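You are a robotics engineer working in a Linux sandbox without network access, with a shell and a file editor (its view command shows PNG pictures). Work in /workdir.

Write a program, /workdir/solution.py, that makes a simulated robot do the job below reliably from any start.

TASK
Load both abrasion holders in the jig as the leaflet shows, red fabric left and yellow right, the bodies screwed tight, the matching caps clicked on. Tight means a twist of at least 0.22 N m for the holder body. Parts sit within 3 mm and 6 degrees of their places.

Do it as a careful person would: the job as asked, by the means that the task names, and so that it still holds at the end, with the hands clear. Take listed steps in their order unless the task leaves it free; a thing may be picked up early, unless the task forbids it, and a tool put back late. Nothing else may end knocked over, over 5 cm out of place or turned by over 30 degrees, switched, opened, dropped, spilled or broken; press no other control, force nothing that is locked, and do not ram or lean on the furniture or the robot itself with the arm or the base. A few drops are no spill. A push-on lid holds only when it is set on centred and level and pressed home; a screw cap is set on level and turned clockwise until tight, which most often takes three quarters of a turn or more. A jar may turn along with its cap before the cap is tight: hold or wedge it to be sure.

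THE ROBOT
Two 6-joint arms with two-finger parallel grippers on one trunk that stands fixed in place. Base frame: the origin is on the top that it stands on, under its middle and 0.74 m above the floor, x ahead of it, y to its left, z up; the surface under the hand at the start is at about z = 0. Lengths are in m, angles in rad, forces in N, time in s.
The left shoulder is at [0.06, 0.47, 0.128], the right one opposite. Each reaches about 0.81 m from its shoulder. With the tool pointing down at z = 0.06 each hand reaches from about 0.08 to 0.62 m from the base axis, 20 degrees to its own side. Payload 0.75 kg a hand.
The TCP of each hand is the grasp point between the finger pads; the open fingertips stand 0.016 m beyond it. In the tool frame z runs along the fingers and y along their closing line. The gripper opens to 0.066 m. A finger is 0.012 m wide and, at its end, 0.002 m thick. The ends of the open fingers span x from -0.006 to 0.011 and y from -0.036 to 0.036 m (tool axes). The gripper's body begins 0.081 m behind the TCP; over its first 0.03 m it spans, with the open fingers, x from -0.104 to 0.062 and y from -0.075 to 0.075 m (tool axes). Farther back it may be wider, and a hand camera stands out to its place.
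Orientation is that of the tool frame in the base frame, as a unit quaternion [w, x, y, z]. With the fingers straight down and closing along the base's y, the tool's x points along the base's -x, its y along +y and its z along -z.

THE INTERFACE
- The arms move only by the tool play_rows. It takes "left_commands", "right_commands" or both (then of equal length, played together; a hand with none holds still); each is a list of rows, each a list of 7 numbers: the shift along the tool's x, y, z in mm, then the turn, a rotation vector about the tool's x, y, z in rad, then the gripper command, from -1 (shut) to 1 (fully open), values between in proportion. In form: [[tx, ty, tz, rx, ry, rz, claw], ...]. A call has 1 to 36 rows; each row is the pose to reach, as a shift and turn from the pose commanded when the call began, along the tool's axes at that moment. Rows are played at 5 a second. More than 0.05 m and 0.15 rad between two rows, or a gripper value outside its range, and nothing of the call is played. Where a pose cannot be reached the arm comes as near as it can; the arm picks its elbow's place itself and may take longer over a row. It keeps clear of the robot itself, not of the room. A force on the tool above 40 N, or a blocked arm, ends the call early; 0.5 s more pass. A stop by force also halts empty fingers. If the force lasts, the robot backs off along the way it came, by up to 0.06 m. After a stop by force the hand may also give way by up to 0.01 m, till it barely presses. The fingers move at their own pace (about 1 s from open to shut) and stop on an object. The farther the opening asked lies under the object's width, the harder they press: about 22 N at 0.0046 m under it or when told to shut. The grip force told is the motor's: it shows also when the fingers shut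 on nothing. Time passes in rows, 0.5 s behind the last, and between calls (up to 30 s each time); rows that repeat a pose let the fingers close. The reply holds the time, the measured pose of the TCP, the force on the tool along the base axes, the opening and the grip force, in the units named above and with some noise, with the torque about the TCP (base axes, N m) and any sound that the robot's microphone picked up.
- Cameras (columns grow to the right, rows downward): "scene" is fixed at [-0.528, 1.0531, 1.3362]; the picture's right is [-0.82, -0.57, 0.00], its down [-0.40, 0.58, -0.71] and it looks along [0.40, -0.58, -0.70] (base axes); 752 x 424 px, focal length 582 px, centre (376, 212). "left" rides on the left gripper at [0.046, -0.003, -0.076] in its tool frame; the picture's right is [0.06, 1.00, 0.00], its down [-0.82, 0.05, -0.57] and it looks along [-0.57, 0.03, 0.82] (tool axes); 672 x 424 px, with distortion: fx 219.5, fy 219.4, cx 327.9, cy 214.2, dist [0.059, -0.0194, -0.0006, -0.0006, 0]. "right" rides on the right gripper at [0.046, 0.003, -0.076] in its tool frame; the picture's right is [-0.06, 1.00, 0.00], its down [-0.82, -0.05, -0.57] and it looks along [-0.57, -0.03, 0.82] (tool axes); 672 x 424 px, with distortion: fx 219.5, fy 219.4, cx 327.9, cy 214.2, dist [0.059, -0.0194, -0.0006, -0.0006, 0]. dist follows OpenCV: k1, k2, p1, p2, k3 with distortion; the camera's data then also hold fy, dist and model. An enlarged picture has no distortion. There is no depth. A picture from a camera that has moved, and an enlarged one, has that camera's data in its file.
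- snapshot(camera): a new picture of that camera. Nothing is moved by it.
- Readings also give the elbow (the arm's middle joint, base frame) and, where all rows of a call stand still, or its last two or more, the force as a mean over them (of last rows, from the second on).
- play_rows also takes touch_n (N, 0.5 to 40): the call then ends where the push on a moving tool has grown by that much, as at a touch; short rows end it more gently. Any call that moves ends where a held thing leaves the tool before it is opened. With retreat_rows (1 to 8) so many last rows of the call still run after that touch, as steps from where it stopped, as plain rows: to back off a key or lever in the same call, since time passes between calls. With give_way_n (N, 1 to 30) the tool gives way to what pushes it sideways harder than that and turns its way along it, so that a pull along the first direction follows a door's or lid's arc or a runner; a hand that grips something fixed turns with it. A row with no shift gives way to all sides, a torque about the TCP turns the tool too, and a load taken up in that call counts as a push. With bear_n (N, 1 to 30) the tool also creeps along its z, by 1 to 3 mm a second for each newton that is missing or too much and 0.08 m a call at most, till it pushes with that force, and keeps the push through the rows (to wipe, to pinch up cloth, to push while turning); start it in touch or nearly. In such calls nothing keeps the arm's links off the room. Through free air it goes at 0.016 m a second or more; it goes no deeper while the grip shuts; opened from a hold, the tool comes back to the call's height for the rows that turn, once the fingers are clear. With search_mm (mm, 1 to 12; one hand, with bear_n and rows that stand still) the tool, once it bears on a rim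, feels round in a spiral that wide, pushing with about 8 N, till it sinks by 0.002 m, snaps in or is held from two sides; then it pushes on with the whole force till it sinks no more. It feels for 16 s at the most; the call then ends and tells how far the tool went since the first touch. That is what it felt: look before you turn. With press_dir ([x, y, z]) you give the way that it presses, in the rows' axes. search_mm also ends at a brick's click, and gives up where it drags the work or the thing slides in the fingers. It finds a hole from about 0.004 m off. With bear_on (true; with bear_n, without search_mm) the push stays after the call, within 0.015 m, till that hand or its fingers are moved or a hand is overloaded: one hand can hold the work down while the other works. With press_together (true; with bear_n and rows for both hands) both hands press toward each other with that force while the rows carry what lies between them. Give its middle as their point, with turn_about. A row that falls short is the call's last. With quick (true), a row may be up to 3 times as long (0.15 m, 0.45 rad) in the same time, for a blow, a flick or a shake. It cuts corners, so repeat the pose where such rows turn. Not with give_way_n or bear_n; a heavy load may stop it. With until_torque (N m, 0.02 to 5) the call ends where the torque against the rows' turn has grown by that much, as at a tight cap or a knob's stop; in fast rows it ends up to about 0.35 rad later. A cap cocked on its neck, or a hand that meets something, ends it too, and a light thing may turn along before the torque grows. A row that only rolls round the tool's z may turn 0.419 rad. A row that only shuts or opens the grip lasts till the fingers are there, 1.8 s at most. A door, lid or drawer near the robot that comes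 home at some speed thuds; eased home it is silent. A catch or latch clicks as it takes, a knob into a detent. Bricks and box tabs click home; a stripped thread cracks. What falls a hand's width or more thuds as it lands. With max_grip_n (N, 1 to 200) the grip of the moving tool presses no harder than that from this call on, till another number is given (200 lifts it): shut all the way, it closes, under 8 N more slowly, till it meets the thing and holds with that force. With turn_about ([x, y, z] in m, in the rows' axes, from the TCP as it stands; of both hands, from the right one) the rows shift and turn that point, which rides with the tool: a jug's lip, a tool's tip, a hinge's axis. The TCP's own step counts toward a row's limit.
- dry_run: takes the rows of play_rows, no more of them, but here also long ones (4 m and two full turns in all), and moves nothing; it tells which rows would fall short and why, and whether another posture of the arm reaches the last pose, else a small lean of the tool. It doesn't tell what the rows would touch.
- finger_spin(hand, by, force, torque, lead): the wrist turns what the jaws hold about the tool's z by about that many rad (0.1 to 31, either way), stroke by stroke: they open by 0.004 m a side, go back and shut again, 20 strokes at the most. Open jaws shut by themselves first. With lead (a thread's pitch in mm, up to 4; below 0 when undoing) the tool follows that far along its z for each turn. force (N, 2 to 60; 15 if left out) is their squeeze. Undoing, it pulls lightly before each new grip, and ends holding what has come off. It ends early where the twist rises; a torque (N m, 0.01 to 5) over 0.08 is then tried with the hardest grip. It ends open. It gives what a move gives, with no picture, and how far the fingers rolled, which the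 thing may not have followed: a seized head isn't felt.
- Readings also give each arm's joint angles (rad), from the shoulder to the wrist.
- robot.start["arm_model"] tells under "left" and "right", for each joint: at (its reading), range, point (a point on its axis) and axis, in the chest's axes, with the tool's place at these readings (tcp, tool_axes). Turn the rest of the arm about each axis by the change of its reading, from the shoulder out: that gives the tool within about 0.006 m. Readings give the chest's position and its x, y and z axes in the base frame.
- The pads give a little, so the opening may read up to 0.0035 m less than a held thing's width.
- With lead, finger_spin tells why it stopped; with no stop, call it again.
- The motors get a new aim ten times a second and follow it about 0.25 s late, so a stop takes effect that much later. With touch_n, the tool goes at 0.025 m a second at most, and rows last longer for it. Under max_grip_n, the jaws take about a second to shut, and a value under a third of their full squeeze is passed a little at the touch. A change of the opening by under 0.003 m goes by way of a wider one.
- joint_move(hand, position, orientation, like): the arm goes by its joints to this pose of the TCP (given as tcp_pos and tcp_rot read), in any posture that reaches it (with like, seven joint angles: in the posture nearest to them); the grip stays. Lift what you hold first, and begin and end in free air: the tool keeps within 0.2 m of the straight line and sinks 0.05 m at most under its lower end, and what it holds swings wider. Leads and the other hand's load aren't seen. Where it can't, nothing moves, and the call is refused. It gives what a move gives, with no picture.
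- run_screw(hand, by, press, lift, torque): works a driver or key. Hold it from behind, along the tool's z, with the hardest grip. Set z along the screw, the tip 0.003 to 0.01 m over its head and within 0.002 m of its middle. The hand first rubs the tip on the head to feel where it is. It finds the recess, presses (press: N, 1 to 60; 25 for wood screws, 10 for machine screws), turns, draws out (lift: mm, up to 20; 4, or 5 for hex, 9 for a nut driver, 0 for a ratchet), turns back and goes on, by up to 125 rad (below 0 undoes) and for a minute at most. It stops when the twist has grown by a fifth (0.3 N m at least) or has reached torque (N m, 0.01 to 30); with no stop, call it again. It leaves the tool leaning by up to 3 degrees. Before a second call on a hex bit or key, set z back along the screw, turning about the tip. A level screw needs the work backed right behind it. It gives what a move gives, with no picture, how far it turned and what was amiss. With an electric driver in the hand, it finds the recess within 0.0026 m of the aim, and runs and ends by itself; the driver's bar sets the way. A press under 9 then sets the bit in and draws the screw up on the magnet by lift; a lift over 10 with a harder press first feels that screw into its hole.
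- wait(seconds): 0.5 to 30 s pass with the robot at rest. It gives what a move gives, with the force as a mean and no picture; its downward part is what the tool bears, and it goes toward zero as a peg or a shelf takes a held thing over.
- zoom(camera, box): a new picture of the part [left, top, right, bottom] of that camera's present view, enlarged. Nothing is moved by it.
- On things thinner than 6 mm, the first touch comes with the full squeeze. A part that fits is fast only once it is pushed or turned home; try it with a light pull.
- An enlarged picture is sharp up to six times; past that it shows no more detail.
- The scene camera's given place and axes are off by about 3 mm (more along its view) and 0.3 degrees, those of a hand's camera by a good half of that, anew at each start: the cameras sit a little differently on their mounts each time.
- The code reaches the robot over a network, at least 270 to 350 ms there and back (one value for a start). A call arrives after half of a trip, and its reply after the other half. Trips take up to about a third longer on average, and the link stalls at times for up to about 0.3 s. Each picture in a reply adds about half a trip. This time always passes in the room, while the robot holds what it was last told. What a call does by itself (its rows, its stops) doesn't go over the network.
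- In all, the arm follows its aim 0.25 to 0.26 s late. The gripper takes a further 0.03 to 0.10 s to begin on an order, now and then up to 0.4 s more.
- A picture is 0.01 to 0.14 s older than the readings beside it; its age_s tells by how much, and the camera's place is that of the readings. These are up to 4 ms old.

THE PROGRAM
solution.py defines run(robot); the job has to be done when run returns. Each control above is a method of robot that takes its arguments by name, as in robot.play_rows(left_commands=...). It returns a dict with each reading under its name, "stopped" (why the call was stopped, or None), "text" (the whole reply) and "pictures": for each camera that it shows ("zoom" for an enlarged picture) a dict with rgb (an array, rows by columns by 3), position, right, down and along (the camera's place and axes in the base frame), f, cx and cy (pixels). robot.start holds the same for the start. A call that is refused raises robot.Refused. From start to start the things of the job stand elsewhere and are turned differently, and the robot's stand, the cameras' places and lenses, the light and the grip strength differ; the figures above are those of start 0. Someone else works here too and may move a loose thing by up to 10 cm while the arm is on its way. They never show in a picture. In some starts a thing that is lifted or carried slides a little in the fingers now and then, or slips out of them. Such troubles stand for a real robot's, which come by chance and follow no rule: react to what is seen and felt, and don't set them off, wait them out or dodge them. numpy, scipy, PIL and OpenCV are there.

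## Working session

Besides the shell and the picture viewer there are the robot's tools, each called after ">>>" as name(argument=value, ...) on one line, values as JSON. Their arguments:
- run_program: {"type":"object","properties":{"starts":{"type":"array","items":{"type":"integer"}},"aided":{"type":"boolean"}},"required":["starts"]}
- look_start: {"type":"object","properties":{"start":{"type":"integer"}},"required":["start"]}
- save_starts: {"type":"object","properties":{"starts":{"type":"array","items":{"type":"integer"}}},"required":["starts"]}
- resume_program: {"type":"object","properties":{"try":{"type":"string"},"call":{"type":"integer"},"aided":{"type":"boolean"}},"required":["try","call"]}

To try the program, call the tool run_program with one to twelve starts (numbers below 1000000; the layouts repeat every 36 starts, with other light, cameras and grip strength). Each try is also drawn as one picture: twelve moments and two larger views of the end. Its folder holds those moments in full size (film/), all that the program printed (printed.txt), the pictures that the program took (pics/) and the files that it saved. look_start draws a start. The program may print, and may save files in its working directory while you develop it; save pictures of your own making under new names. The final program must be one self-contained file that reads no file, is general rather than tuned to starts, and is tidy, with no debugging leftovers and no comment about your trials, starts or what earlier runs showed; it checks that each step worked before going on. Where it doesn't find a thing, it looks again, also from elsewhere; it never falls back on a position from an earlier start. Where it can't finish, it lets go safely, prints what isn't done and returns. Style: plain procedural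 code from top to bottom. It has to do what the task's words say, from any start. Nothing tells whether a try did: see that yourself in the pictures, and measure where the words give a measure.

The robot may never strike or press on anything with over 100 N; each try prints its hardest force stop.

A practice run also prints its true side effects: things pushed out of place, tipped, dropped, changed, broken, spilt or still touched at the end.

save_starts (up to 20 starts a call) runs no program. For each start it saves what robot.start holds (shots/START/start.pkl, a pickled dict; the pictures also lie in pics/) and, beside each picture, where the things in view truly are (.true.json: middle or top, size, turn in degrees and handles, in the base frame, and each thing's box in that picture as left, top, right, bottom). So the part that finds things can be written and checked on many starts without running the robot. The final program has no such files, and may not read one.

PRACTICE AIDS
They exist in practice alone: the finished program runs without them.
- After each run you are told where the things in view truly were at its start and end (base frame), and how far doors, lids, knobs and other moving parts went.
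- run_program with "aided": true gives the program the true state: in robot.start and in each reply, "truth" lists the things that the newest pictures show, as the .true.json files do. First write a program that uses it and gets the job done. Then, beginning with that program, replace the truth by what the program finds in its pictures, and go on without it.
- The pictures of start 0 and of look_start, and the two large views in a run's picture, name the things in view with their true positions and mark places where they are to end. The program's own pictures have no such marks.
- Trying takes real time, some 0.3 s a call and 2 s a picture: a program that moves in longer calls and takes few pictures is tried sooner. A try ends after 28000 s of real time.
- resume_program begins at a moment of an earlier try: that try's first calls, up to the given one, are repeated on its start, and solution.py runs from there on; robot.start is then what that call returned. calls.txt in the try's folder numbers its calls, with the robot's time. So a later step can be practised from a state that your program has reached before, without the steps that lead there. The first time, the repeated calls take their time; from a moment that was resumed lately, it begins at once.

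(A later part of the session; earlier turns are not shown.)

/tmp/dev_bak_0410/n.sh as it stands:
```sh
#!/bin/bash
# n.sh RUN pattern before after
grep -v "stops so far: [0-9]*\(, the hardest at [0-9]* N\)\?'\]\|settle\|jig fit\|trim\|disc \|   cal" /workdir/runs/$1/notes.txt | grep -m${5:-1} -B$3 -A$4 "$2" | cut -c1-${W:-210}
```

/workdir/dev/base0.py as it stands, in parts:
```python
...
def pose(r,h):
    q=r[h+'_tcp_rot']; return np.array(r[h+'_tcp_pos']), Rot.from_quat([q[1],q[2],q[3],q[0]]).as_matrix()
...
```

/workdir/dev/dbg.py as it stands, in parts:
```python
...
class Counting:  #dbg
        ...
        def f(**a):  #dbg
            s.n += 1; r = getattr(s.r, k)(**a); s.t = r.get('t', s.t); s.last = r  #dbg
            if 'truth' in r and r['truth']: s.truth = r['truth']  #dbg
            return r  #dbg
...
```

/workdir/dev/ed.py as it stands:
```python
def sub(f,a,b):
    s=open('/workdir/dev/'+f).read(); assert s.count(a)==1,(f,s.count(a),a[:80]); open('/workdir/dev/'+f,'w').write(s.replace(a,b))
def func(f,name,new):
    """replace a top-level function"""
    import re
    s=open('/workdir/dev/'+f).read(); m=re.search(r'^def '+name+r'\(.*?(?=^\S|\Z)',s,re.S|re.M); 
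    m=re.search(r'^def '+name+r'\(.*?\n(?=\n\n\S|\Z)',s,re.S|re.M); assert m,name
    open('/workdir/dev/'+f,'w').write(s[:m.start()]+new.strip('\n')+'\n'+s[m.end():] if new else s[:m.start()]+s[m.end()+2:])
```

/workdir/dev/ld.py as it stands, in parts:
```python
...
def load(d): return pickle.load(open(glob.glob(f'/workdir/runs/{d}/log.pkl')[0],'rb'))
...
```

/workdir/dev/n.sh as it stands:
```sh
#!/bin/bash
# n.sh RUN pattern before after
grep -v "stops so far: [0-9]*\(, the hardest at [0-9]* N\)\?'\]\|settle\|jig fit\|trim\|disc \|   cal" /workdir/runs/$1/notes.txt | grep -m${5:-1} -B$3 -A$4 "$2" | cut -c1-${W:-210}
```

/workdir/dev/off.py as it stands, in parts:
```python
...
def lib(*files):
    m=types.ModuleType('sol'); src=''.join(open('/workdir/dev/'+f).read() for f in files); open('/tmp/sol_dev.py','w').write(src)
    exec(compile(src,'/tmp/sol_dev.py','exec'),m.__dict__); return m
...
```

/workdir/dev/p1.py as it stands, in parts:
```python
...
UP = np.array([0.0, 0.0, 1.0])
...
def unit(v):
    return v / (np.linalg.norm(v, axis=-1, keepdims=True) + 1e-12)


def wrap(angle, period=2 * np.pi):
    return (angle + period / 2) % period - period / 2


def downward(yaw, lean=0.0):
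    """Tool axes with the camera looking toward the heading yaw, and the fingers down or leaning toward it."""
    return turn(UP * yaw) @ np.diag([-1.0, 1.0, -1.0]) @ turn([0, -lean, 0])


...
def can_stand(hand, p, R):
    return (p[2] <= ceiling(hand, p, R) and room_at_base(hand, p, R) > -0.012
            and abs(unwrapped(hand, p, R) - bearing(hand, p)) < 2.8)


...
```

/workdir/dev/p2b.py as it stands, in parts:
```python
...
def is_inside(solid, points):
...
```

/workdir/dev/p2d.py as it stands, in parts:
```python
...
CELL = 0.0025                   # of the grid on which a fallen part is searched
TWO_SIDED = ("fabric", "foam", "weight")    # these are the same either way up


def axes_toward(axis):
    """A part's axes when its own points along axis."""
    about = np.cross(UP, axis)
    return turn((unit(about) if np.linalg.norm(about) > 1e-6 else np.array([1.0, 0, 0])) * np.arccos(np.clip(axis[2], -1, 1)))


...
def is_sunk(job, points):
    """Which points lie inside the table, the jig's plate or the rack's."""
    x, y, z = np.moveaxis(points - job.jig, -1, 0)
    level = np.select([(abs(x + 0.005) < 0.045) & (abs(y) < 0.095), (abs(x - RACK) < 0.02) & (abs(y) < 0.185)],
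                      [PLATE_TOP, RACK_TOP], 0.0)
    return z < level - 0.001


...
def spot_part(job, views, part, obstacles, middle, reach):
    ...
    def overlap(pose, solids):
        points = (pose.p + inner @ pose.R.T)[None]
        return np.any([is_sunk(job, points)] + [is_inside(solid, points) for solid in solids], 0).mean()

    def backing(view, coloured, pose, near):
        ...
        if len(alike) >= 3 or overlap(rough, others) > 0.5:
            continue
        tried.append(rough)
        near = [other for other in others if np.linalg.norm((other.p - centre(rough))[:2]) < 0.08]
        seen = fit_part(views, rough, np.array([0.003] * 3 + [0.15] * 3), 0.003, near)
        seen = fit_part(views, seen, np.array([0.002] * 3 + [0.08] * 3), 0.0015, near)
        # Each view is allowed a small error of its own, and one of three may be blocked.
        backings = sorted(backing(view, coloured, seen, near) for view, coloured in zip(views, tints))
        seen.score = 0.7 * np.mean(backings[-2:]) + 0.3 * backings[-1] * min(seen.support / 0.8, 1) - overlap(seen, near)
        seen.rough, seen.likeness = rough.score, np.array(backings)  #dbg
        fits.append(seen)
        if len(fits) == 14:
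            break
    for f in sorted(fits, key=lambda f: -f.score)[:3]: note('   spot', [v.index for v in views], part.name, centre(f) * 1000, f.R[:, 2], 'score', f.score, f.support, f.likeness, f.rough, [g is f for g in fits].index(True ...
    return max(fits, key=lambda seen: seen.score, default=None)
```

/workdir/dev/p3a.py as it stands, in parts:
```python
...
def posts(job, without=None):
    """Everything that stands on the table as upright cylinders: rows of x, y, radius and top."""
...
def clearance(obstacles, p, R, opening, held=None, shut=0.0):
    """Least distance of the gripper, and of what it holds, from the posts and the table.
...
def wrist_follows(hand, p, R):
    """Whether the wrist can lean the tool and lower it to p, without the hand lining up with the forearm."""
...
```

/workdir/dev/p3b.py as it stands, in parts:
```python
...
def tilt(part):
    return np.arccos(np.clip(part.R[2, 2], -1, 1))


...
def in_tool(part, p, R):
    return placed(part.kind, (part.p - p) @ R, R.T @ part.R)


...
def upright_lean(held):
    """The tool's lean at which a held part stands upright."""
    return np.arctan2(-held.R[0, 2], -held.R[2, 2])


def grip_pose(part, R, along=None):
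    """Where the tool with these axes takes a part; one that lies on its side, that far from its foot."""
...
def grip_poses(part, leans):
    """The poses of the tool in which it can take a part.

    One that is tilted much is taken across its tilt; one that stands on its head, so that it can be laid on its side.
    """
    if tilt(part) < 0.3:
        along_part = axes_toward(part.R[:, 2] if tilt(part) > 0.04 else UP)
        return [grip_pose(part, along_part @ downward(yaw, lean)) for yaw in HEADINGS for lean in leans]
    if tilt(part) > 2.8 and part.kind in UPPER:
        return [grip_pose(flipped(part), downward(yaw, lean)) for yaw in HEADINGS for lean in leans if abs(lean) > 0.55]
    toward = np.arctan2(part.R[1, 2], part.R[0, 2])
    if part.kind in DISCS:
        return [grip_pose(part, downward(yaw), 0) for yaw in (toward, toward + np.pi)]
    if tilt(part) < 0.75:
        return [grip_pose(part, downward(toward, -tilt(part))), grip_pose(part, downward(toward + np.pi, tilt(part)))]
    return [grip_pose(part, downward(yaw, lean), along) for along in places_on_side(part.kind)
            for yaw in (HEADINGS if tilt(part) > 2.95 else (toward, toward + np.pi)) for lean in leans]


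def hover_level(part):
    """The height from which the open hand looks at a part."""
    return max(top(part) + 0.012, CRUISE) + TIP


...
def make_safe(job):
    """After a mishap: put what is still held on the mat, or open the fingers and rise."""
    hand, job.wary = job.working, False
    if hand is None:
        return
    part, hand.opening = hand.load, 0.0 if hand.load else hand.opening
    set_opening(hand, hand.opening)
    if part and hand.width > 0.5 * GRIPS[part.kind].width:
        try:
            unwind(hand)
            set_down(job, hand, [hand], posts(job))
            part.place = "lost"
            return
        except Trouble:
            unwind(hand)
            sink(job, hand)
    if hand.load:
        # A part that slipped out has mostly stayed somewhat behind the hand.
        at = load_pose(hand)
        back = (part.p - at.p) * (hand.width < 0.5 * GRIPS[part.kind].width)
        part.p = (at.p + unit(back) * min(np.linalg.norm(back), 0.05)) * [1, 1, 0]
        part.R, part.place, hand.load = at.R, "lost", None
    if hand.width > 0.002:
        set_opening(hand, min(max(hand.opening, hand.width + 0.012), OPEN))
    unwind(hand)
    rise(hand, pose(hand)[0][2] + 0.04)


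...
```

>>> run_program(starts=[182,184,185,188,189,190,191,192], aided=true)

```text
start 182: the program ran to its end; ended at 1531 s after 666 calls; force stops 0; side effects: none; picture: runs/033_start182/film.png
truly, at the start (base frame, m): ring nut middle [0.351, 0.218, 0.007], turned 81.0 degrees; red fabric disc middle [0.361, -0.188, 0.02], turned 87.0 degrees; foam disc middle [0.362, 0.075, 0.021], turned 90.0 degrees; steel insert middle [0.147, 0.013, 0.009], turned -174.0 degrees; spindle middle [0.362, -0.064, 0.051], turned 90.0 degrees; loading weight middle [0.301, 0.33, 0.012], turned -18.0 degrees; ring nut middle [0.244, -0.564, 0.007], turned -153.0 degrees; yellow fabric disc middle [0.363, 0.015, 0.02], turned 89.0 degrees; foam disc middle [0.362, -0.255, 0.021], turned 90.0 degrees; steel insert middle [0.272, -0.43, 0.009], turned 101.0 degrees; spindle middle [0.362, -0.116, 0.051], turned 90.0 degrees; loading weight middle [0.492, -0.366, 0.012], turned -118.0 degrees; holder body middle [0.206, 0.187, 0.021], turned 140.0 degrees; red marker cap middle [0.226, -0.232, 0.008], turned -154.0 degrees; holder body middle [0.366, -0.535, 0.021], turned -164.0 degrees; yellow marker cap middle [0.106, 0.128, 0.008], turned 86.0 degrees
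truly, at the end (base frame, m): ring nut middle [0.262, -0.04, 0.015], turned 28.0 degrees; spindle middle [0.262, -0.04, 0.084], turned -13.0 degrees; loading weight middle [0.263, -0.04, 0.104], turned 164.0 degrees; ring nut middle [0.262, -0.14, 0.015], turned -32.0 degrees; spindle middle [0.262, -0.14, 0.084], turned 88.0 degrees; loading weight middle [0.262, -0.14, 0.104], turned -14.0 degrees; holder body middle [0.262, -0.04, 0.037], turned 130.0 degrees; red marker cap middle [0.263, -0.04, 0.128], turned -105.0 degrees; holder body middle [0.262, -0.14, 0.037], turned -123.0 degrees; yellow marker cap middle [0.262, -0.14, 0.128], turned -33.0 degrees; sieve cover middle [0.202, 0.695, 0.014], turned -90.0 degrees
t 1530.8 cpu 113 MB 474 [8, 8] ['DROP nut [279.01 -45.66  32.26]', 'DROP body [247.33  80.1   55.62]', 'the weight is not where it was']

start 184: the program ran to its end; ended at 1555 s after 634 calls; force stops 0; side effects: none; picture: runs/033_start184/film.png
truly, at the start (base frame, m): ring nut middle [0.112, 0.093, 0.007], turned -80.0 degrees; red fabric disc middle [0.364, -0.141, 0.02], turned 89.0 degrees; foam disc middle [0.366, 0.121, 0.021], turned 90.0 degrees; steel insert middle [0.248, 0.16, 0.009], turned -87.0 degrees; spindle middle [0.362, -0.014, 0.051], turned 90.0 degrees; loading weight middle [0.251, 0.279, 0.012], turned -78.0 degrees; ring nut middle [0.284, -0.217, 0.007], turned -110.0 degrees; yellow fabric disc middle [0.362, 0.055, 0.02], turned 90.0 degrees; foam disc middle [0.362, -0.205, 0.021], turned 90.0 degrees; steel insert middle [0.196, -0.426, 0.009], turned 167.0 degrees; spindle middle [0.362, -0.066, 0.051], turned 90.0 degrees; loading weight middle [0.428, -0.311, 0.012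], turned -8.0 degrees; holder body middle [0.158, 0.274, 0.021], turned 64.0 degrees; red marker cap middle [0.137, -0.143, 0.008], turned -99.0 degrees; holder body middle [0.372, -0.506, 0.021], turned -1.0 degrees; yellow marker cap middle [0.126, -0.017, 0.008], turned 174.0 degrees
truly, at the end (base frame, m): ring nut middle [0.262, 0.01, 0.015], turned -152.0 degrees; spindle middle [0.262, 0.01, 0.084], turned -19.0 degrees; loading weight middle [0.262, 0.011, 0.104], turned -78.0 degrees; ring nut middle [0.262, -0.09, 0.015], turned -32.0 degrees; spindle middle [0.262, -0.09, 0.084], turned 88.0 degrees; loading weight middle [0.262, -0.09, 0.104], turned 25.0 degrees; holder body middle [0.262, 0.01, 0.037], turned 57.0 degrees; red marker cap middle [0.262, 0.01, 0.128], turned 118.0 degrees; holder body middle [0.262, -0.09, 0.037], turned 34.0 degrees; yellow marker cap middle [0.262, -0.09, 0.128], turned 144.0 degrees; sieve cover middle [0.202, 0.745, 0.014], turned -90.0 degrees
t 1554.5 cpu 182 MB 553 [8, 8] ['DROP nut [267.2   18.9   33.83]', 'the nut does not sit in the fingers as it shoul', 'DROP insert [270.01  22.64  44.46]', 'DROP body [ 306.08 -240.77   56.29]']

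start 185: the program ran to its end; ended at 1627 s after 687 calls; force stops 0; side effects: none; picture: runs/033_start185/film.png
truly, at the start (base frame, m): ring nut middle [0.134, 0.111, 0.007], turned 44.0 degrees; red fabric disc middle [0.362, -0.135, 0.02], turned 90.0 degrees; foam disc middle [0.362, 0.125, 0.021], turned 90.0 degrees; steel insert middle [0.425, 0.041, 0.009], turned 145.0 degrees; spindle middle [0.362, -0.014, 0.051], turned 90.0 degrees; loading weight middle [0.236, 0.329, 0.012], turned 32.0 degrees; ring nut middle [0.23, -0.304, 0.007], turned 103.0 degrees; yellow fabric disc middle [0.362, 0.055, 0.02], turned 90.0 degrees; foam disc middle [0.362, -0.205, 0.021], turned 90.0 degrees; steel insert middle [0.305, -0.158, 0.009], turned 90.0 degrees; spindle middle [0.362, -0.066, 0.051], turned 90.0 degrees; loading weight middle [0.217, -0.402, 0.012], turned -175.0 degrees; holder body middle [0.345, 0.291, 0.021], turned -142.0 degrees; red marker cap middle [0.239, -0.183, 0.008], turned -80.0 degrees; holder body middle [0.429, -0.335, 0.021], turned 162.0 degrees; yellow marker cap middle [0.152, -0.097, 0.008], turned 104.0 degrees
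truly, at the end (base frame, m): ring nut middle [0.262, 0.01, 0.015], turned 28.0 degrees; spindle middle [0.262, 0.01, 0.084], turned -18.0 degrees; loading weight middle [0.263, 0.01, 0.104], turned 24.0 degrees; ring nut middle [0.262, -0.09, 0.015], turned 148.0 degrees; spindle middle [0.262, -0.09, 0.084], turned 87.0 degrees; loading weight middle [0.263, -0.09, 0.104], turned -144.0 degrees; holder body middle [0.262, 0.01, 0.037], turned 120.0 degrees; red marker cap middle [0.262, 0.01, 0.128], turned -30.0 degrees; holder body middle [0.262, -0.09, 0.037], turned 172.0 degrees; yellow marker cap middle [0.263, -0.09, 0.128], turned -6.0 degrees; sieve cover middle [0.202, 0.745, 0.014], turned -90.0 degrees
t 1627.2 cpu 155 MB 465 [8, 8] ['DROP nut [166.49 113.01  45.93]', 'DROP insert [277.72  21.7   46.83]', 'DROP body [284.    49.94  55.2 ]']

start 188: the program ran to its end; ended at 1555 s after 678 calls; force stops 0; side effects: none; picture: runs/033_start188/film.png
truly, at the start (base frame, m): ring nut middle [0.071, 0.177, 0.007], turned 140.0 degrees; red fabric disc middle [0.36, -0.138, 0.02], turned 87.0 degrees; foam disc middle [0.366, 0.133, 0.021], turned 90.0 degrees; steel insert middle [0.273, 0.199, 0.009], turned 32.0 degrees; spindle middle [0.362, -0.014, 0.051], turned 90.0 degrees; loading weight middle [0.147, 0.011, 0.012], turned -163.0 degrees; ring nut middle [0.132, -0.21, 0.007], turned 138.0 degrees; yellow fabric disc middle [0.361, 0.065, 0.02], turned 93.0 degrees; foam disc middle [0.362, -0.205, 0.021], turned 90.0 degrees; steel insert middle [0.04, -0.255, 0.009], turned -39.0 degrees; spindle middle [0.362, -0.066, 0.051], turned 90.0 degrees; loading weight middle [0.225, -0.376, 0.012], turned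 1.0 degrees; holder body middle [0.049, 0.319, 0.021], turned 111.0 degrees; red marker cap middle [0.234, -0.319, 0.008], turned 149.0 degrees; holder body middle [0.346, -0.319, 0.021], turned 15.0 degrees; yellow marker cap middle [0.448, 0.153, 0.008], turned -57.0 degrees
truly, at the end (base frame, m): ring nut middle [0.262, 0.01, 0.015], turned -152.0 degrees; spindle middle [0.262, 0.01, 0.084], turned -18.0 degrees; loading weight middle [0.262, 0.01, 0.104], turned -133.0 degrees; ring nut middle [0.262, -0.09, 0.015], turned 89.0 degrees; spindle middle [0.262, -0.09, 0.084], turned 90.0 degrees; loading weight middle [0.263, -0.09, 0.104], turned -84.0 degrees; holder body middle [0.262, 0.01, 0.037], turned 144.0 degrees; red marker cap middle [0.262, 0.01, 0.128], turned 62.0 degrees; holder body middle [0.262, -0.09, 0.037], turned 6.0 degrees; yellow marker cap middle [0.262, -0.09, 0.128], turned -7.0 degrees; sieve cover middle [0.202, 0.745, 0.014], turned -90.0 degrees
t 1554.7 cpu 128 MB 514 [8, 8] ['DROP insert [260.26   6.02  44.5 ]', 'DROP body [ 258.5  -102.24   55.25]', 'DROP weight [259.33 -97.6  149.4 ]']

start 189: the program ran to its end; ended at 1761 s after 726 calls; force stops 0; side effects: none; picture: runs/033_start189/film.png
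truly, at the start (base frame, m): ring nut middle [0.285, 0.204, 0.007], turned 140.0 degrees; red fabric disc middle [0.362, -0.035, 0.02], turned 90.0 degrees; foam disc middle [0.358, 0.215, 0.021], turned 91.0 degrees; steel insert middle [0.414, 0.388, 0.009], turned 36.0 degrees; spindle middle [0.362, 0.086, 0.051], turned 90.0 degrees; loading weight middle [0.376, 0.464, 0.012], turned -160.0 degrees; ring nut middle [0.275, -0.339, 0.007], turned 89.0 degrees; yellow fabric disc middle [0.361, 0.159, 0.02], turned 91.0 degrees; foam disc middle [0.362, -0.105, 0.021], turned 90.0 degrees; steel insert middle [0.365, -0.202, 0.009], turned 138.0 degrees; spindle middle [0.362, 0.034, 0.051], turned 90.0 degrees; loading weight middle [0.112, 0.055, 0.012], turned -81.0 degrees; holder body middle [0.294, 0.292, 0.021], turned 102.0 degrees; red marker cap middle [0.336, -0.306, 0.008], turned -51.0 degrees; holder body middle [0.243, -0.238, 0.021], turned -121.0 degrees; yellow marker cap middle [0.42, 0.253, 0.008], turned -143.0 degrees
truly, at the end (base frame, m): ring nut middle [0.262, 0.11, 0.015], turned -152.0 degrees; loading weight middle [0.263, 0.109, 0.104], turned 150.0 degrees; ring nut middle [0.262, 0.01, 0.015], turned 148.0 degrees; spindle middle [0.262, 0.01, 0.084], turned -161.0 degrees; loading weight middle [0.262, 0.01, 0.104], turned -72.0 degrees; holder body middle [0.262, 0.11, 0.037], turned 66.0 degrees; red marker cap middle [0.263, 0.11, 0.128], turned 119.0 degrees; holder body middle [0.262, 0.01, 0.037], turned -138.0 degrees; yellow marker cap middle [0.262, 0.01, 0.128], turned 77.0 degrees; leaflet middle [0.576, 0.108, 0.133], turned -84.0 degrees
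t 1760.8 cpu 237 MB 478 [8, 8] ['DROP nut [265.73 114.57  45.97]', 'DROP insert [265.88 112.97  43.33]', 'the insert cannot be gripped as it lies', 'the insert cannot be gripped as it lies', 'the insert cannot be gripped as it lies', 'the insert cannot be gripped as it lies', 'the insert cannot be gripped as it lies', 'the left hand was stopped']

start 190: the program ran to its end; ended at 1051 s after 418 calls; force stops 0; side effects: none; picture: runs/033_start190/film.png
truly, at the start (base frame, m): ring nut middle [0.257, 0.521, 0.007], turned -129.0 degrees; red fabric disc middle [0.36, -0.028, 0.02], turned 93.0 degrees; foam disc middle [0.362, 0.225, 0.021], turned 90.0 degrees; steel insert middle [0.358, 0.35, 0.009], turned -54.0 degrees; spindle middle [0.362, 0.086, 0.051], turned 90.0 degrees; loading weight middle [0.289, 0.221, 0.012], turned -78.0 degrees; ring nut middle [0.189, -0.357, 0.007], turned -122.0 degrees; yellow fabric disc middle [0.359, 0.158, 0.02], turned 92.0 degrees; foam disc middle [0.362, -0.105, 0.021], turned 90.0 degrees; steel insert middle [0.151, -0.136, 0.009], turned -102.0 degrees; spindle middle [0.362, 0.034, 0.051], turned 90.0 degrees; loading weight middle [0.312, -0.325, 0.012], turned -111.0 degrees; holder body middle [0.086, 0.168, 0.021], turned -102.0 degrees; red marker cap middle [0.319, -0.162, 0.008], turned 135.0 degrees; holder body middle [0.234, -0.18, 0.021], turned -78.0 degrees; yellow marker cap middle [0.164, 0.325, 0.008], turned -16.0 degrees
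truly, at the end (base frame, m): ring nut middle [0.262, 0.11, 0.015], turned 150.0 degrees; steel insert middle [0.261, 0.111, 0.025], turned -84.0 degrees; spindle middle [0.362, 0.086, 0.051], turned 90.0 degrees; loading weight middle [0.289, 0.221, 0.012], turned -78.0 degrees; ring nut middle [0.262, 0.01, 0.015], turned -90.0 degrees; steel insert middle [0.261, 0.011, 0.025], turned -122.0 degrees; spindle middle [0.362, 0.034, 0.051], turned 90.0 degrees; loading weight middle [0.312, -0.325, 0.012], turned -111.0 degrees; holder body middle [0.248, 0.132, 0.04], turned -67.0 degrees; red marker cap middle [0.319, -0.162, 0.008], turned 135.0 degrees; holder body middle [0.234, -0.18, 0.021], turned -78.0 degrees; yellow marker cap middle [0.164, 0.325, 0.008], turned -16.0 degrees
Stopped: the body cannot be gripped as it lies
Not done in the red holder: body, spindle, weight, red cap
Not done in the yellow holder: body, spindle, weight, yellow cap
t 1050.7 cpu 246 MB 444 [4, 4] ['DROP insert [342.64 281.26  46.8 ]', 'DROP body [275.24 115.46  54.64]', 'the body cannot be gripped as it lies', 'the body cannot be gripped as it lies', 'the body cannot be gripped as it lies', 'the body cannot be gripped as it lies', 'the body cannot be gripped as it lies', 'the body cannot be gripped as it lies']

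start 191: the program ran to its end; ended at 1715 s after 733 calls; force stops 0; side effects: none; picture: runs/033_start191/film.png
truly, at the start (base frame, m): ring nut middle [0.175, -0.123, 0.007], turned -82.0 degrees; red fabric disc middle [0.36, -0.138, 0.02], turned 89.0 degrees; foam disc middle [0.362, 0.126, 0.021], turned 89.0 degrees; steel insert middle [0.255, 0.181, 0.009], turned -92.0 degrees; spindle middle [0.362, -0.014, 0.051], turned 90.0 degrees; loading weight middle [0.128, 0.035, 0.012], turned -46.0 degrees; ring nut middle [0.192, -0.471, 0.007], turned 144.0 degrees; yellow fabric disc middle [0.363, 0.041, 0.018], turned 85.0 degrees; foam disc middle [0.36, -0.194, 0.021], turned 94.0 degrees; steel insert middle [0.177, -0.31, 0.009], turned -155.0 degrees; spindle middle [0.362, -0.066, 0.051], turned 90.0 degrees; loading weight middle [0.413, -0.462, 0.012], turned -136.0 degrees; holder body middle [0.184, 0.142, 0.021], turned -100.0 degrees; red marker cap middle [0.486, -0.298, 0.008], turned -25.0 degrees; holder body middle [0.138, -0.227, 0.021], turned -100.0 degrees; yellow marker cap middle [0.491, 0.221, 0.008], turned -27.0 degrees
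truly, at the end (base frame, m): ring nut middle [0.262, 0.01, 0.015], turned 148.0 degrees; spindle middle [0.262, 0.01, 0.084], turned -40.0 degrees; loading weight middle [0.263, 0.01, 0.104], turned -16.0 degrees; ring nut middle [0.262, -0.09, 0.015], turned -92.0 degrees; spindle middle [0.262, -0.09, 0.084], turned 60.0 degrees; loading weight middle [0.263, -0.09, 0.104], turned -85.0 degrees; holder body middle [0.262, 0.01, 0.037], turned -95.0 degrees; red marker cap middle [0.262, 0.01, 0.128], turned -5.0 degrees; holder body middle [0.262, -0.09, 0.037], turned -150.0 degrees; yellow marker cap middle [0.262, -0.09, 0.128], turned -178.0 degrees
t 1715.3 cpu 136 MB 445 [8, 8] ['DROP insert [282.12  29.25  41.17]', 'DROP body [282.42 -76.52  54.35]', 'DROP weight [194.81  45.24 145.52]']

start 192: the program ran to its end; ended at 1698 s after 742 calls; force stops 0; side effects: none; picture: runs/033_start192/film.png
truly, at the start (base frame, m): ring nut middle [0.168, 0.129, 0.007], turned -173.0 degrees; red fabric disc middle [0.361, -0.122, 0.018], turned 84.0 degrees; foam disc middle [0.367, 0.131, 0.021], turned 89.0 degrees; steel insert middle [0.258, 0.117, 0.009], turned -75.0 degrees; spindle middle [0.362, -0.014, 0.051], turned 90.0 degrees; loading weight middle [0.199, 0.349, 0.012], turned -126.0 degrees; ring nut middle [0.096, -0.297, 0.007], turned 8.0 degrees; yellow fabric disc middle [0.362, 0.055, 0.02], turned 90.0 degrees; foam disc middle [0.36, -0.206, 0.021], turned 86.0 degrees; steel insert middle [0.229, -0.298, 0.009], turned -61.0 degrees; spindle middle [0.362, -0.066, 0.051], turned 90.0 degrees; loading weight middle [0.134, -0.083, 0.012], turned -106.0 degrees; holder body middle [0.445, 0.146, 0.021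], turned -162.0 degrees; red marker cap middle [0.42, -0.192, 0.008], turned -2.0 degrees; holder body middle [0.137, -0.164, 0.021], turned 71.0 degrees; yellow marker cap middle [0.315, 0.019, 0.008], turned 85.0 degrees
truly, at the end (base frame, m): ring nut middle [0.262, 0.01, 0.015], turned -152.0 degrees; spindle middle [0.262, 0.01, 0.084], turned -19.0 degrees; loading weight middle [0.262, 0.009, 0.104], turned -136.0 degrees; ring nut middle [0.262, -0.09, 0.015], turned 28.0 degrees; spindle middle [0.262, -0.09, 0.084], turned 88.0 degrees; loading weight middle [0.262, -0.091, 0.104], turned -146.0 degrees; holder body middle [0.262, 0.01, 0.037], turned 15.0 degrees; red marker cap middle [0.262, 0.01, 0.128], turned 128.0 degrees; holder body middle [0.262, -0.09, 0.037], turned 32.0 degrees; yellow marker cap middle [0.262, -0.09, 0.128], turned -19.0 degrees; sieve cover middle [0.202, 0.745, 0.014], turned -90.0 degrees; leaflet middle [0.55, -0.121, 0.133], turned -88.0 degrees
t 1697.4 cpu 145 MB 448 [8, 8] ['a insert has been moved', 'DROP insert [ 237.5  -223.02   45.38]', 'DROP body [268.87  19.56 126.49]']
```

```bash
cd /workdir/dev; W=250 ./n.sh 033_start190 "DROP body" 0 22 1 | grep -v "^   spot\|anchor" ; echo; W=220 ./n.sh 033_start189 "DROP insert" 0 90 1 | grep -v "^   spot\|anchor" | head -50; grep -n "spot" ../runs/033_start190/notes.txt | sed -n '7p;10p' | cut -c1-200
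```

```text
!! DROP body [275.24 115.46  54.64]
!! trouble dropped
found body loose [263.09 133.58  39.1 ] [-0.28  0.43  0.86] [([0.248, 0.132, 0.04], 31)]
!! trouble the body cannot be gripped as it lies
found body loose [263.12 133.67  39.26] [-0.28  0.43  0.86] [([0.248, 0.132, 0.04], 31)]
!! trouble the body cannot be gripped as it lies

!! DROP insert [265.88 112.97  43.33]
!! trouble dropped
found insert loose [266.29 110.49  21.73] [ 0.32 -0.23 -0.92] [([0.262, 0.111, 0.025], 0)]
!! trouble the insert cannot be gripped as it lies
found insert loose [265.78 113.56  14.64] [ 0.09  0.13 -0.99] [([0.262, 0.111, 0.025], 0)]
!! trouble the insert cannot be gripped as it lies
found insert loose [266.55 112.57  16.75] [ 0.2   0.02 -0.98] [([0.262, 0.111, 0.025], 0)]
!! trouble the insert cannot be gripped as it lies
found insert loose [263.81 111.8   15.51] [-0.1  -0.13 -0.99] [([0.262, 0.111, 0.025], 0)]
!! trouble the insert cannot be gripped as it lies
found insert loose [264.97 112.25  12.77] [-0.01 -0.01 -1.  ] [([0.262, 0.111, 0.025], 0)]
!! trouble the insert cannot be gripped as it lies
found insert loose [264.95 112.32  25.59] [ 0.   -0.01  1.  ] [([0.262, 0.111, 0.025], 0)]
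   truth [('steel insert', [-3.0, 50.0], [0.016, 0.034], 0)]
   inspect 363 insert 0.76 [ 0.58  0.79 -0.    0.    0.   -0.  ]
== checkpoint 352 insert t 879.5
pick right insert [ 367.11 -203.57   -2.05] yaw 0.7 -0.0 room 35.26 t 879.5
   seen 366 insert 0.73 [ 0.42  2.56 -0.66] [0. 0. 1.]
   lower [0.31 0.81 0.71]
   gripped insert 10.9 32.7 [ 0.21  0.41 -0.18]
set in right insert -1 yaw 0.87 0.0 t 901.2
   held 376 insert 0.77 0.75 [ 0.48  0.05 -1.1 ] 0.01
   held 379 insert 0.77 0.76 [ 0.48  0.05 -1.12] 0.01
   lined up 1 [ 0.23 -0.77 -0.63]
   pressed [ 0.42  0.1  -0.31] [ 1.6  3.2 10.7] 
   truth [('steel insert', [-2.0, -52.0], [0.016, 0.034], 0)]
   inspect 383 insert 0.69 [ 0.42  0.04 -0.   -0.   -0.   -0.  ]
== checkpoint 372 body t 919.3
pick left body [296.72 292.68   0.11] yaw -0.7 -0.0 room 33.11 t 919.3
   seen 386 body 0.78 [-0.26  0.41  1.45] [0. 0. 1.]
   lower [ 0.38  0.04 -0.22]
   gripped body 50.7 32.5 [ 0.18  0.24 -0.72]
set in left body 1 yaw -0.87 0.01 t 940.5
   held 396 body 0.81 0.82 [ 0.19 -0.38  1.57] 0.01
   held 399 body 0.82 0.82 [ 0.19 -0.38  1.56] 0.01
   lined up 1 [ 0.12 -0.86 -0.59]
   pressed [ 0.52  0.58 -0.02] [-1.4  0.7 14.3] 
   stroke 4.8 -0.01 [] [ 0.58  0.27 -3.09]
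   stroke 9.59 0.04 [] [ 0.79  0.37 -2.19]
   stroke 14.38 0.01 [] [ 0.18  0.27 -3.09]
   reply 432 1068.0 ['stopped in row 36 (left hand): the torque grew by the amount asked; the commanded pose is now the measured one']
   stroke 19.48 0.39 [0.02 0.14 0.28 0.29 0.33 0.34 0.34 0.38 0.11 0.16 0.12 0.19 0.17 0.15 0.22 0.22 0.31 0.39 0.39] [ 2.08 -0.33 -1.69]
   reply 458 1110.0 ['stopped in row 3 (left hand): the torque grew by the amount asked; the commanded pose is now the measured one']
   stroke 19.61 0.68 [-0.15  0.    0.02  0.03  0.04  0.28  0.43  0.68] [ 1.38 -0.33  0.21]
   reply 466 1121.2 ["left hand out of reach, approached as far as the arm can: row 1 (row 1: the arm can't take that pose from this posture; short by 0.0 m and 0.052 rad)"]
!! trouble the left hand was stopped
   reply 478 1149.1 ['stopped in row 3 (left hand): the torque grew by the amount asked; the commanded pose is now the measured one']
   stroke 0.09 0.49 [-0.05  0.01  0.02  0.05  0.21  0.49] [ 1.45  0.13 -1.73]
   felt -0.13 
   truth [('holder body', [-3.0, 49.0], [0.017, 0.058], 0)]
304:   spot [292, 294, 296] body [262.91 132.8   37.92] [-0.26  0.44  0.86] score 0.66 0.76 [0.77 0.79 0.79] 0.69 10
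313:   spot [300, 303, 306] body [263.09 133.58  39.1 ] [-0.28  0.43  0.86] score 0.73 0.72 [0.71 0.79 0.83] 0.83 1
```

```bash
cd /workdir/dev; cat > /tmp/t.py <<'E'
from off import *
import pickle
S=lib('p1.py','p2a.py','p2b.py','p2c.py','p2d.py','p3a.py','p3b.py')
ck=max(glob.glob('/workdir/runs/033_start190/ck*.pkl'),key=lambda f:int(f.split('ck')[-1][:-4])); job=pickle.load(open(ck,'rb')); print(ck)
part=max([p for p in job.parts if p.name=='body'],key=lambda p:p.p[1])
R=S.axes_toward(S.unit(np.array([-0.28,0.43,0.86]))); part.R=R; part.p=np.array([.26309,.13358,.0391])-R[:,2]*.0205; part.place='loose'
toward=np.arctan2(R[1,2],R[0,2]); ob=S.posts(job,part)
for h in job.hands:
  for yaw in (toward,toward+np.pi):
    for lean in (0,.3,-.35,.54,-.54):
        p,T=S.grip_pose(part,S.downward(yaw,lean))
        print(h.name,'%.2f %.2f'%(S.wrap(yaw),lean),'askew %.2f'%S.upright_lean(S.in_tool(part,part.p,T)),S.can_stand(h,np.r_[p[:2],S.hover_level(part)],T),'%.1f'%(1000*S.clearance(ob,p,T,.066,None,.052)),S.wrist_follows(h,p,T),(p*1000).round())
E
PYTHONPATH=.:$PYTHONPATH python /tmp/t.py; W=170 ./n.sh 033_start189 "DROP insert" 0 40 1 | grep "^   spot" | head -18
```

```text
/workdir/runs/033_start190/ck277.pkl
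left 2.15 0.00 askew 0.54 False 5.7 True [264. 132.  42.]
left 2.15 0.30 askew 0.84 False -0.6 False [267. 128.  43.]
left 2.15 -0.35 askew 0.19 False 5.9 True [264. 132.  40.]
left 2.15 0.54 askew 1.08 False -4.9 False [269. 125.  43.]
left 2.15 -0.54 askew -0.00 False 6.5 False [263. 134.  38.]
left -0.99 0.00 askew -0.54 True 8.7 True [265. 130.  42.]
left -0.99 0.30 askew -0.24 True 6.9 True [263. 133.  40.]
left -0.99 -0.35 askew -0.89 True -4.9 True [268. 126.  43.]
left -0.99 0.54 askew 0.00 True 5.8 False [264. 133.  40.]
left -0.99 -0.54 askew -1.08 True -6.8 True [270. 123.  42.]
right 2.15 0.00 askew 0.54 False 5.7 False [264. 132.  42.]
right 2.15 0.30 askew 0.84 False -0.6 False [267. 128.  43.]
right 2.15 -0.35 askew 0.19 False 5.9 False [264. 132.  40.]
right 2.15 0.54 askew 1.08 True -4.9 True [269. 125.  43.]
right 2.15 -0.54 askew -0.00 False 6.5 False [263. 134.  38.]
right -0.99 0.00 askew -0.54 False 8.7 False [265. 130.  42.]
right -0.99 0.30 askew -0.24 False 6.9 False [263. 133.  40.]
right -0.99 -0.35 askew -0.89 False -4.9 True [268. 126.  43.]
right -0.99 0.54 askew 0.00 False 5.8 False [264. 133.  40.]
right -0.99 -0.54 askew -1.08 True -6.8 True [270. 123.  42.]
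   spot [245, 247, 249] insert [264.81 112.5   25.76] [-0.1   0.01  1.  ] score 0.76 0.73 [0.72 0.77 0.79] 0.7 0
   spot [245, 247, 249] insert [267.22 111.99  17.28] [ 0.28 -0.01 -0.96] score 0.69 0.71 [0.65 0.76 0.78] 0.66 12
   spot [245, 247, 249] insert [264.89 112.03  25.21] [0.05 0.18 0.98] score 0.49 0.68 [0.68 0.7  0.71] 0.69 4
   spot [253, 256, 259] insert [266.29 110.49  21.73] [ 0.32 -0.23 -0.92] score 0.53 0.51 [0.49 0.61 0.7 ] 0.73 12
   spot [253, 256, 259] insert [263.55 111.53  16.87] [-0.1  -0.19 -0.98] score 0.52 0.61 [0.52 0.62 0.63] 0.78 4
   spot [253, 256, 259] insert [265.93 112.39  14.32] [ 0.16 -0.03 -0.99] score 0.51 0.67 [0.69 0.69 0.76] 0.77 5
   spot [265, 267, 269] insert [265.18 112.06  24.68] [ 0.02 -0.04  1.  ] score 0.68 0.8 [0.78 0.8  0.81] 0.72 0
   spot [265, 267, 269] insert [264.89 111.91  24.24] [-0.02 -0.04  1.  ] score 0.62 0.79 [0.78 0.79 0.82] 0.72 1
   spot [265, 267, 269] insert [264.66 112.18  24.03] [-0.06  0.    1.  ] score 0.59 0.78 [0.75 0.76 0.79] 0.72 2
   spot [273, 276, 279] insert [265.78 113.56  14.64] [ 0.09  0.13 -0.99] score 0.76 0.68 [0.65 0.76 0.82] 0.79 3
   spot [273, 276, 279] insert [266.5  112.55  16.59] [ 0.2   0.02 -0.98] score 0.57 0.67 [0.59 0.64 0.69] 0.78 5
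   spot [273, 276, 279] insert [263.16 112.02  12.53] [-0.14 -0.01 -0.99] score 0.57 0.55 [0.64 0.68 0.82] 0.77 6
   spot [285, 287, 289] insert [265.   111.88  24.2 ] [ 0.   -0.04  1.  ] score 0.63 0.8 [0.78 0.8  0.82] 0.72 1
   spot [285, 287, 289] insert [265.03 112.29  26.49] [-0.06  0.12  0.99] score 0.59 0.71 [0.66 0.67 0.78] 0.72 0
   spot [285, 287, 289] insert [264.28 110.99  22.95] [0.06 0.23 0.97] score 0.45 0.6 [0.61 0.61 0.62] 0.71 2
   spot [293, 296, 299] insert [266.55 112.57  16.75] [ 0.2   0.02 -0.98] score 0.57 0.66 [0.59 0.64 0.69] 0.77 5
   spot [293, 296, 299] insert [263.99 110.35  18.2 ] [-0.06 -0.38 -0.92] score 0.53 0.49 [0.46 0.66 0.68] 0.75 8
   spot [293, 296, 299] insert [267.47 112.67  16.69] [ 0.39 -0.02 -0.92] score 0.52 0.53 [0.53 0.66 0.86] 0.78 4
```

```bash
cd /workdir/dev; cat > /tmp/e.py <<'E'
from ed import *
sub('p3b.py','''        return [grip_pose(part, downward(toward, -tilt(part))), grip_pose(part, downward(toward + np.pi, tilt(part)))]
''','''        return [grip_pose(part, downward(yaw, lean * share)) for share in (1, 0.5, 0)[:len(leans)]
                for yaw, lean in ((toward, -tilt(part)), (toward + np.pi, tilt(part)))]
''')
sub('p3b.py','''        # A part that slipped out has mostly stayed somewhat behind the hand.
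''','''        # A part that slips out is left behind while the hand comes to a stop.
''')
sub('p2d.py','''        points = (pose.p + inner @ pose.R.T)[None]
        return np.any([is_sunk(job, points)] + [is_inside(solid, points) for solid in solids], 0).mean()
''','''        points = pose.p + inner @ pose.R.T + UP * np.array([0, 0.0015])[:, None, None]
        return np.any([is_sunk(job, points)] + [is_inside(solid, points) for solid in solids], 0).mean(1).min()
''')
sub('p2d.py','''        seen.score = 0.7 * np.mean(backings[-2:]) + 0.3 * backings[-1] * min(seen.support / 0.8, 1) - overlap(seen, near)
''','''        seen.score = 0.7 * np.mean(backings[-2:]) + 0.3 * backings[-1] * min(seen.support / 0.8, 1)
        seen.score -= overlap(seen, near) + 0.15 * (part.kind in FLAT and seen.R[2, 2] < 0)
''')
sub('p2d.py','''the same either way up
''','''the same either way up
FLAT = ("nut", "insert")                    # these are unlikely to turn over when they fall
''')
E
PYTHONPATH=.:$PYTHONPATH python /tmp/e.py; grep -n "def is_inside" -A 10 p2b.py; (python t24.py 0 2 033_start189 033_start184 033_start185 033_start188 033_start191 > /tmp/o1 2>&1 &  python t24.py 1 2 033_start189 033_start184 033_start185 033_start188 033_start191 > /tmp/o2 2>&1; wait); cat /tmp/o1 /tmp/o2 | sort | cut -c1-200
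```

```text
33:def is_inside(solid, points):
34-    local = (points - solid.p) @ solid.R
35-    r = np.hypot(local[..., 0], local[..., 1])
36-    if solid.kind == "nut":
37-        flats = np.abs(local[..., :2] @ np.array([[1, 0.5, -0.5], [0, 0.866, 0.866]])).max(-1)
38-        r = np.where(r > 0.023, np.maximum(flats, 0.023), r)
39-    return sample(RASTERS[solid.kind], np.stack([r * 1e4 + 0.5, local[..., 2] * 1e4 + 5.5], -1)) > 0.5
40-
41-
42-def is_hidden(points, eye, solids):
43-    rays = points[:, None] + unit(eye - points)[:, None] * (0.0006 + 0.11 * np.linspace(0, 1, 90) ** 1.7)[:, None]
                                                             ~~~~~~~~~~^^^^^
                                                             ~~~~~~~~~~^^^^^
                                                       ^^^^^^^^^
                                                       ^^^^^^^^^
              ~~~~~^^^^^
              ~~~~~^^^^^
             ~~~~^^^^^^^^^^^^^^^^^^^^^^^^^^^^
             ~~~~^^^^^^^^^^^^^^^^^^^^^^^^^^^^
    f=S.spot_part(job,V,part,job.obstacles,e['spot'],0.012 if e['size'] else .12)
    f=S.spot_part(job,V,part,job.obstacles,e['spot'],0.012 if e['size'] else .12)
    return np.mean([hand.calibration[8:10] for hand in job.hands], 0)
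    return np.mean([hand.calibration[8:10] for hand in job.hands], 0)
    rows = [[*trunk(job), 0.06, 0.04], [*(trunk(job) - [0.01, 0]), 0.035, 0.6]]
    rows = [[*trunk(job), 0.06, 0.04], [*(trunk(job) - [0.01, 0]), 0.035, 0.6]]
    shapes = [cylinder(r, up) + [x, y, 0] for x, y, r, up in dark_posts(job)]
    shapes = [cylinder(r, up) + [x, y, 0] for x, y, r, up in dark_posts(job)]
    tints = [tint(job, view, colour_of(part)) * off_leaflet(job, view) for view in views]
    tints = [tint(job, view, colour_of(part)) * off_leaflet(job, view) for view in views]
  File "/tmp/sol_dev.py", line 1104, in trunk
  File "/tmp/sol_dev.py", line 1104, in trunk
  File "/tmp/sol_dev.py", line 1241, in spot_part
  File "/tmp/sol_dev.py", line 1241, in spot_part
  File "/tmp/sol_dev.py", line 933, in dark_posts
  File "/tmp/sol_dev.py", line 933, in dark_posts
  File "/tmp/sol_dev.py", line 946, in tint
  File "/tmp/sol_dev.py", line 946, in tint
  File "/workdir/dev/t24.py", line 30, in <module>
  File "/workdir/dev/t24.py", line 30, in <module>
33_184 276 W insert old [262  93   1] [-0. -0. -1.] 0.86 | new [261  94  14] [-0.   0.2  1. ] 0.83 [0.74 0.82 0.84] [([0.255, 0.086, 0.013], 13)]
33_184 284 Z insert old [261  95  13] [-0.1  0.2  1. ] 0.68 | new [261  95  13] [-0.1  0.2  1. ] 0.68 [0.67 0.7  0.72] [([0.255, 0.086, 0.013], 13)]
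33_184 56 W nut old [265  16  13] [-0.  -0.2 -1. ] 0.8 | new [265  16  13] [-0.  -0.2 -1. ] 0.72 [0.81 0.82 0.89] [([0.26, 0.008, 0.019], 7)]
33_184 64 Z nut old [266  16  18] [0.1 0.1 1. ] 0.75 | new [266  16  18] [0.1 0.1 1. ] 0.75 [0.69 0.76 0.77] [([0.26, 0.008, 0.019], 7)]
33_184 89 W nut old [171  49   0] [-0.  -0.2 -1. ] 0.84 | new [171  50   2] [-0.1  0.1 -1. ] 0.78 [0.87 0.9  0.94] [([0.165, 0.042, 0.007], 0)]
33_184 97 Z nut old [171  50   7] [0. 0. 1.] 0.73 | new [171  50   7] [0. 0. 1.] 0.73 [0.69 0.74 0.75] [([0.165, 0.042, 0.007], 0)]
33_189 245 W insert old [265 112  26] [-0.1  0.   1. ] 0.76 | new [265 112  26] [-0.1  0.   1. ] 0.76 [0.72 0.77 0.79] [([0.262, 0.111, 0.025], 0)]
33_189 265 W insert old [265 112  25] [ 0. -0.  1.] 0.68 | new [265 112  25] [ 0. -0.  1.] 0.81 [0.78 0.8  0.81] [([0.262, 0.111, 0.025], 0)]
33_189 56 W nut old [268 133  12] [ 0.  -0.1 -1. ] 0.89 | new [268 134  19] [ 0. -0.  1.] 0.75 [0.72 0.74 0.78] [([0.265, 0.133, 0.02], 0)]
33_189 64 Z nut old [268 134  19] [0.  0.1 1. ] 0.6 | new [268 134  19] [0.1 0.1 1. ] 0.6 [0.62 0.64 0.66] [([0.265, 0.133, 0.02], 0)]
33_189 641 W weight old [118  49  12] [ 0. -0.  1.] 0.85 | new [119  47  11] [-0.   0.1  1. ] 0.86 [0.85 0.86] [([0.116, 0.047, 0.012], 0)]
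33_189 647 Z weight old [119  49  13] [ 0. -0.  1.] 0.7 | new [119  49  13] [ 0. -0.  1.] 0.7 [0.58 0.79] [([0.116, 0.047, 0.012], 0)]
AttributeError: 'types.SimpleNamespace' object has no attribute 'hands'
AttributeError: 'types.SimpleNamespace' object has no attribute 'hands'
Traceback (most recent call last):
Traceback (most recent call last):
```

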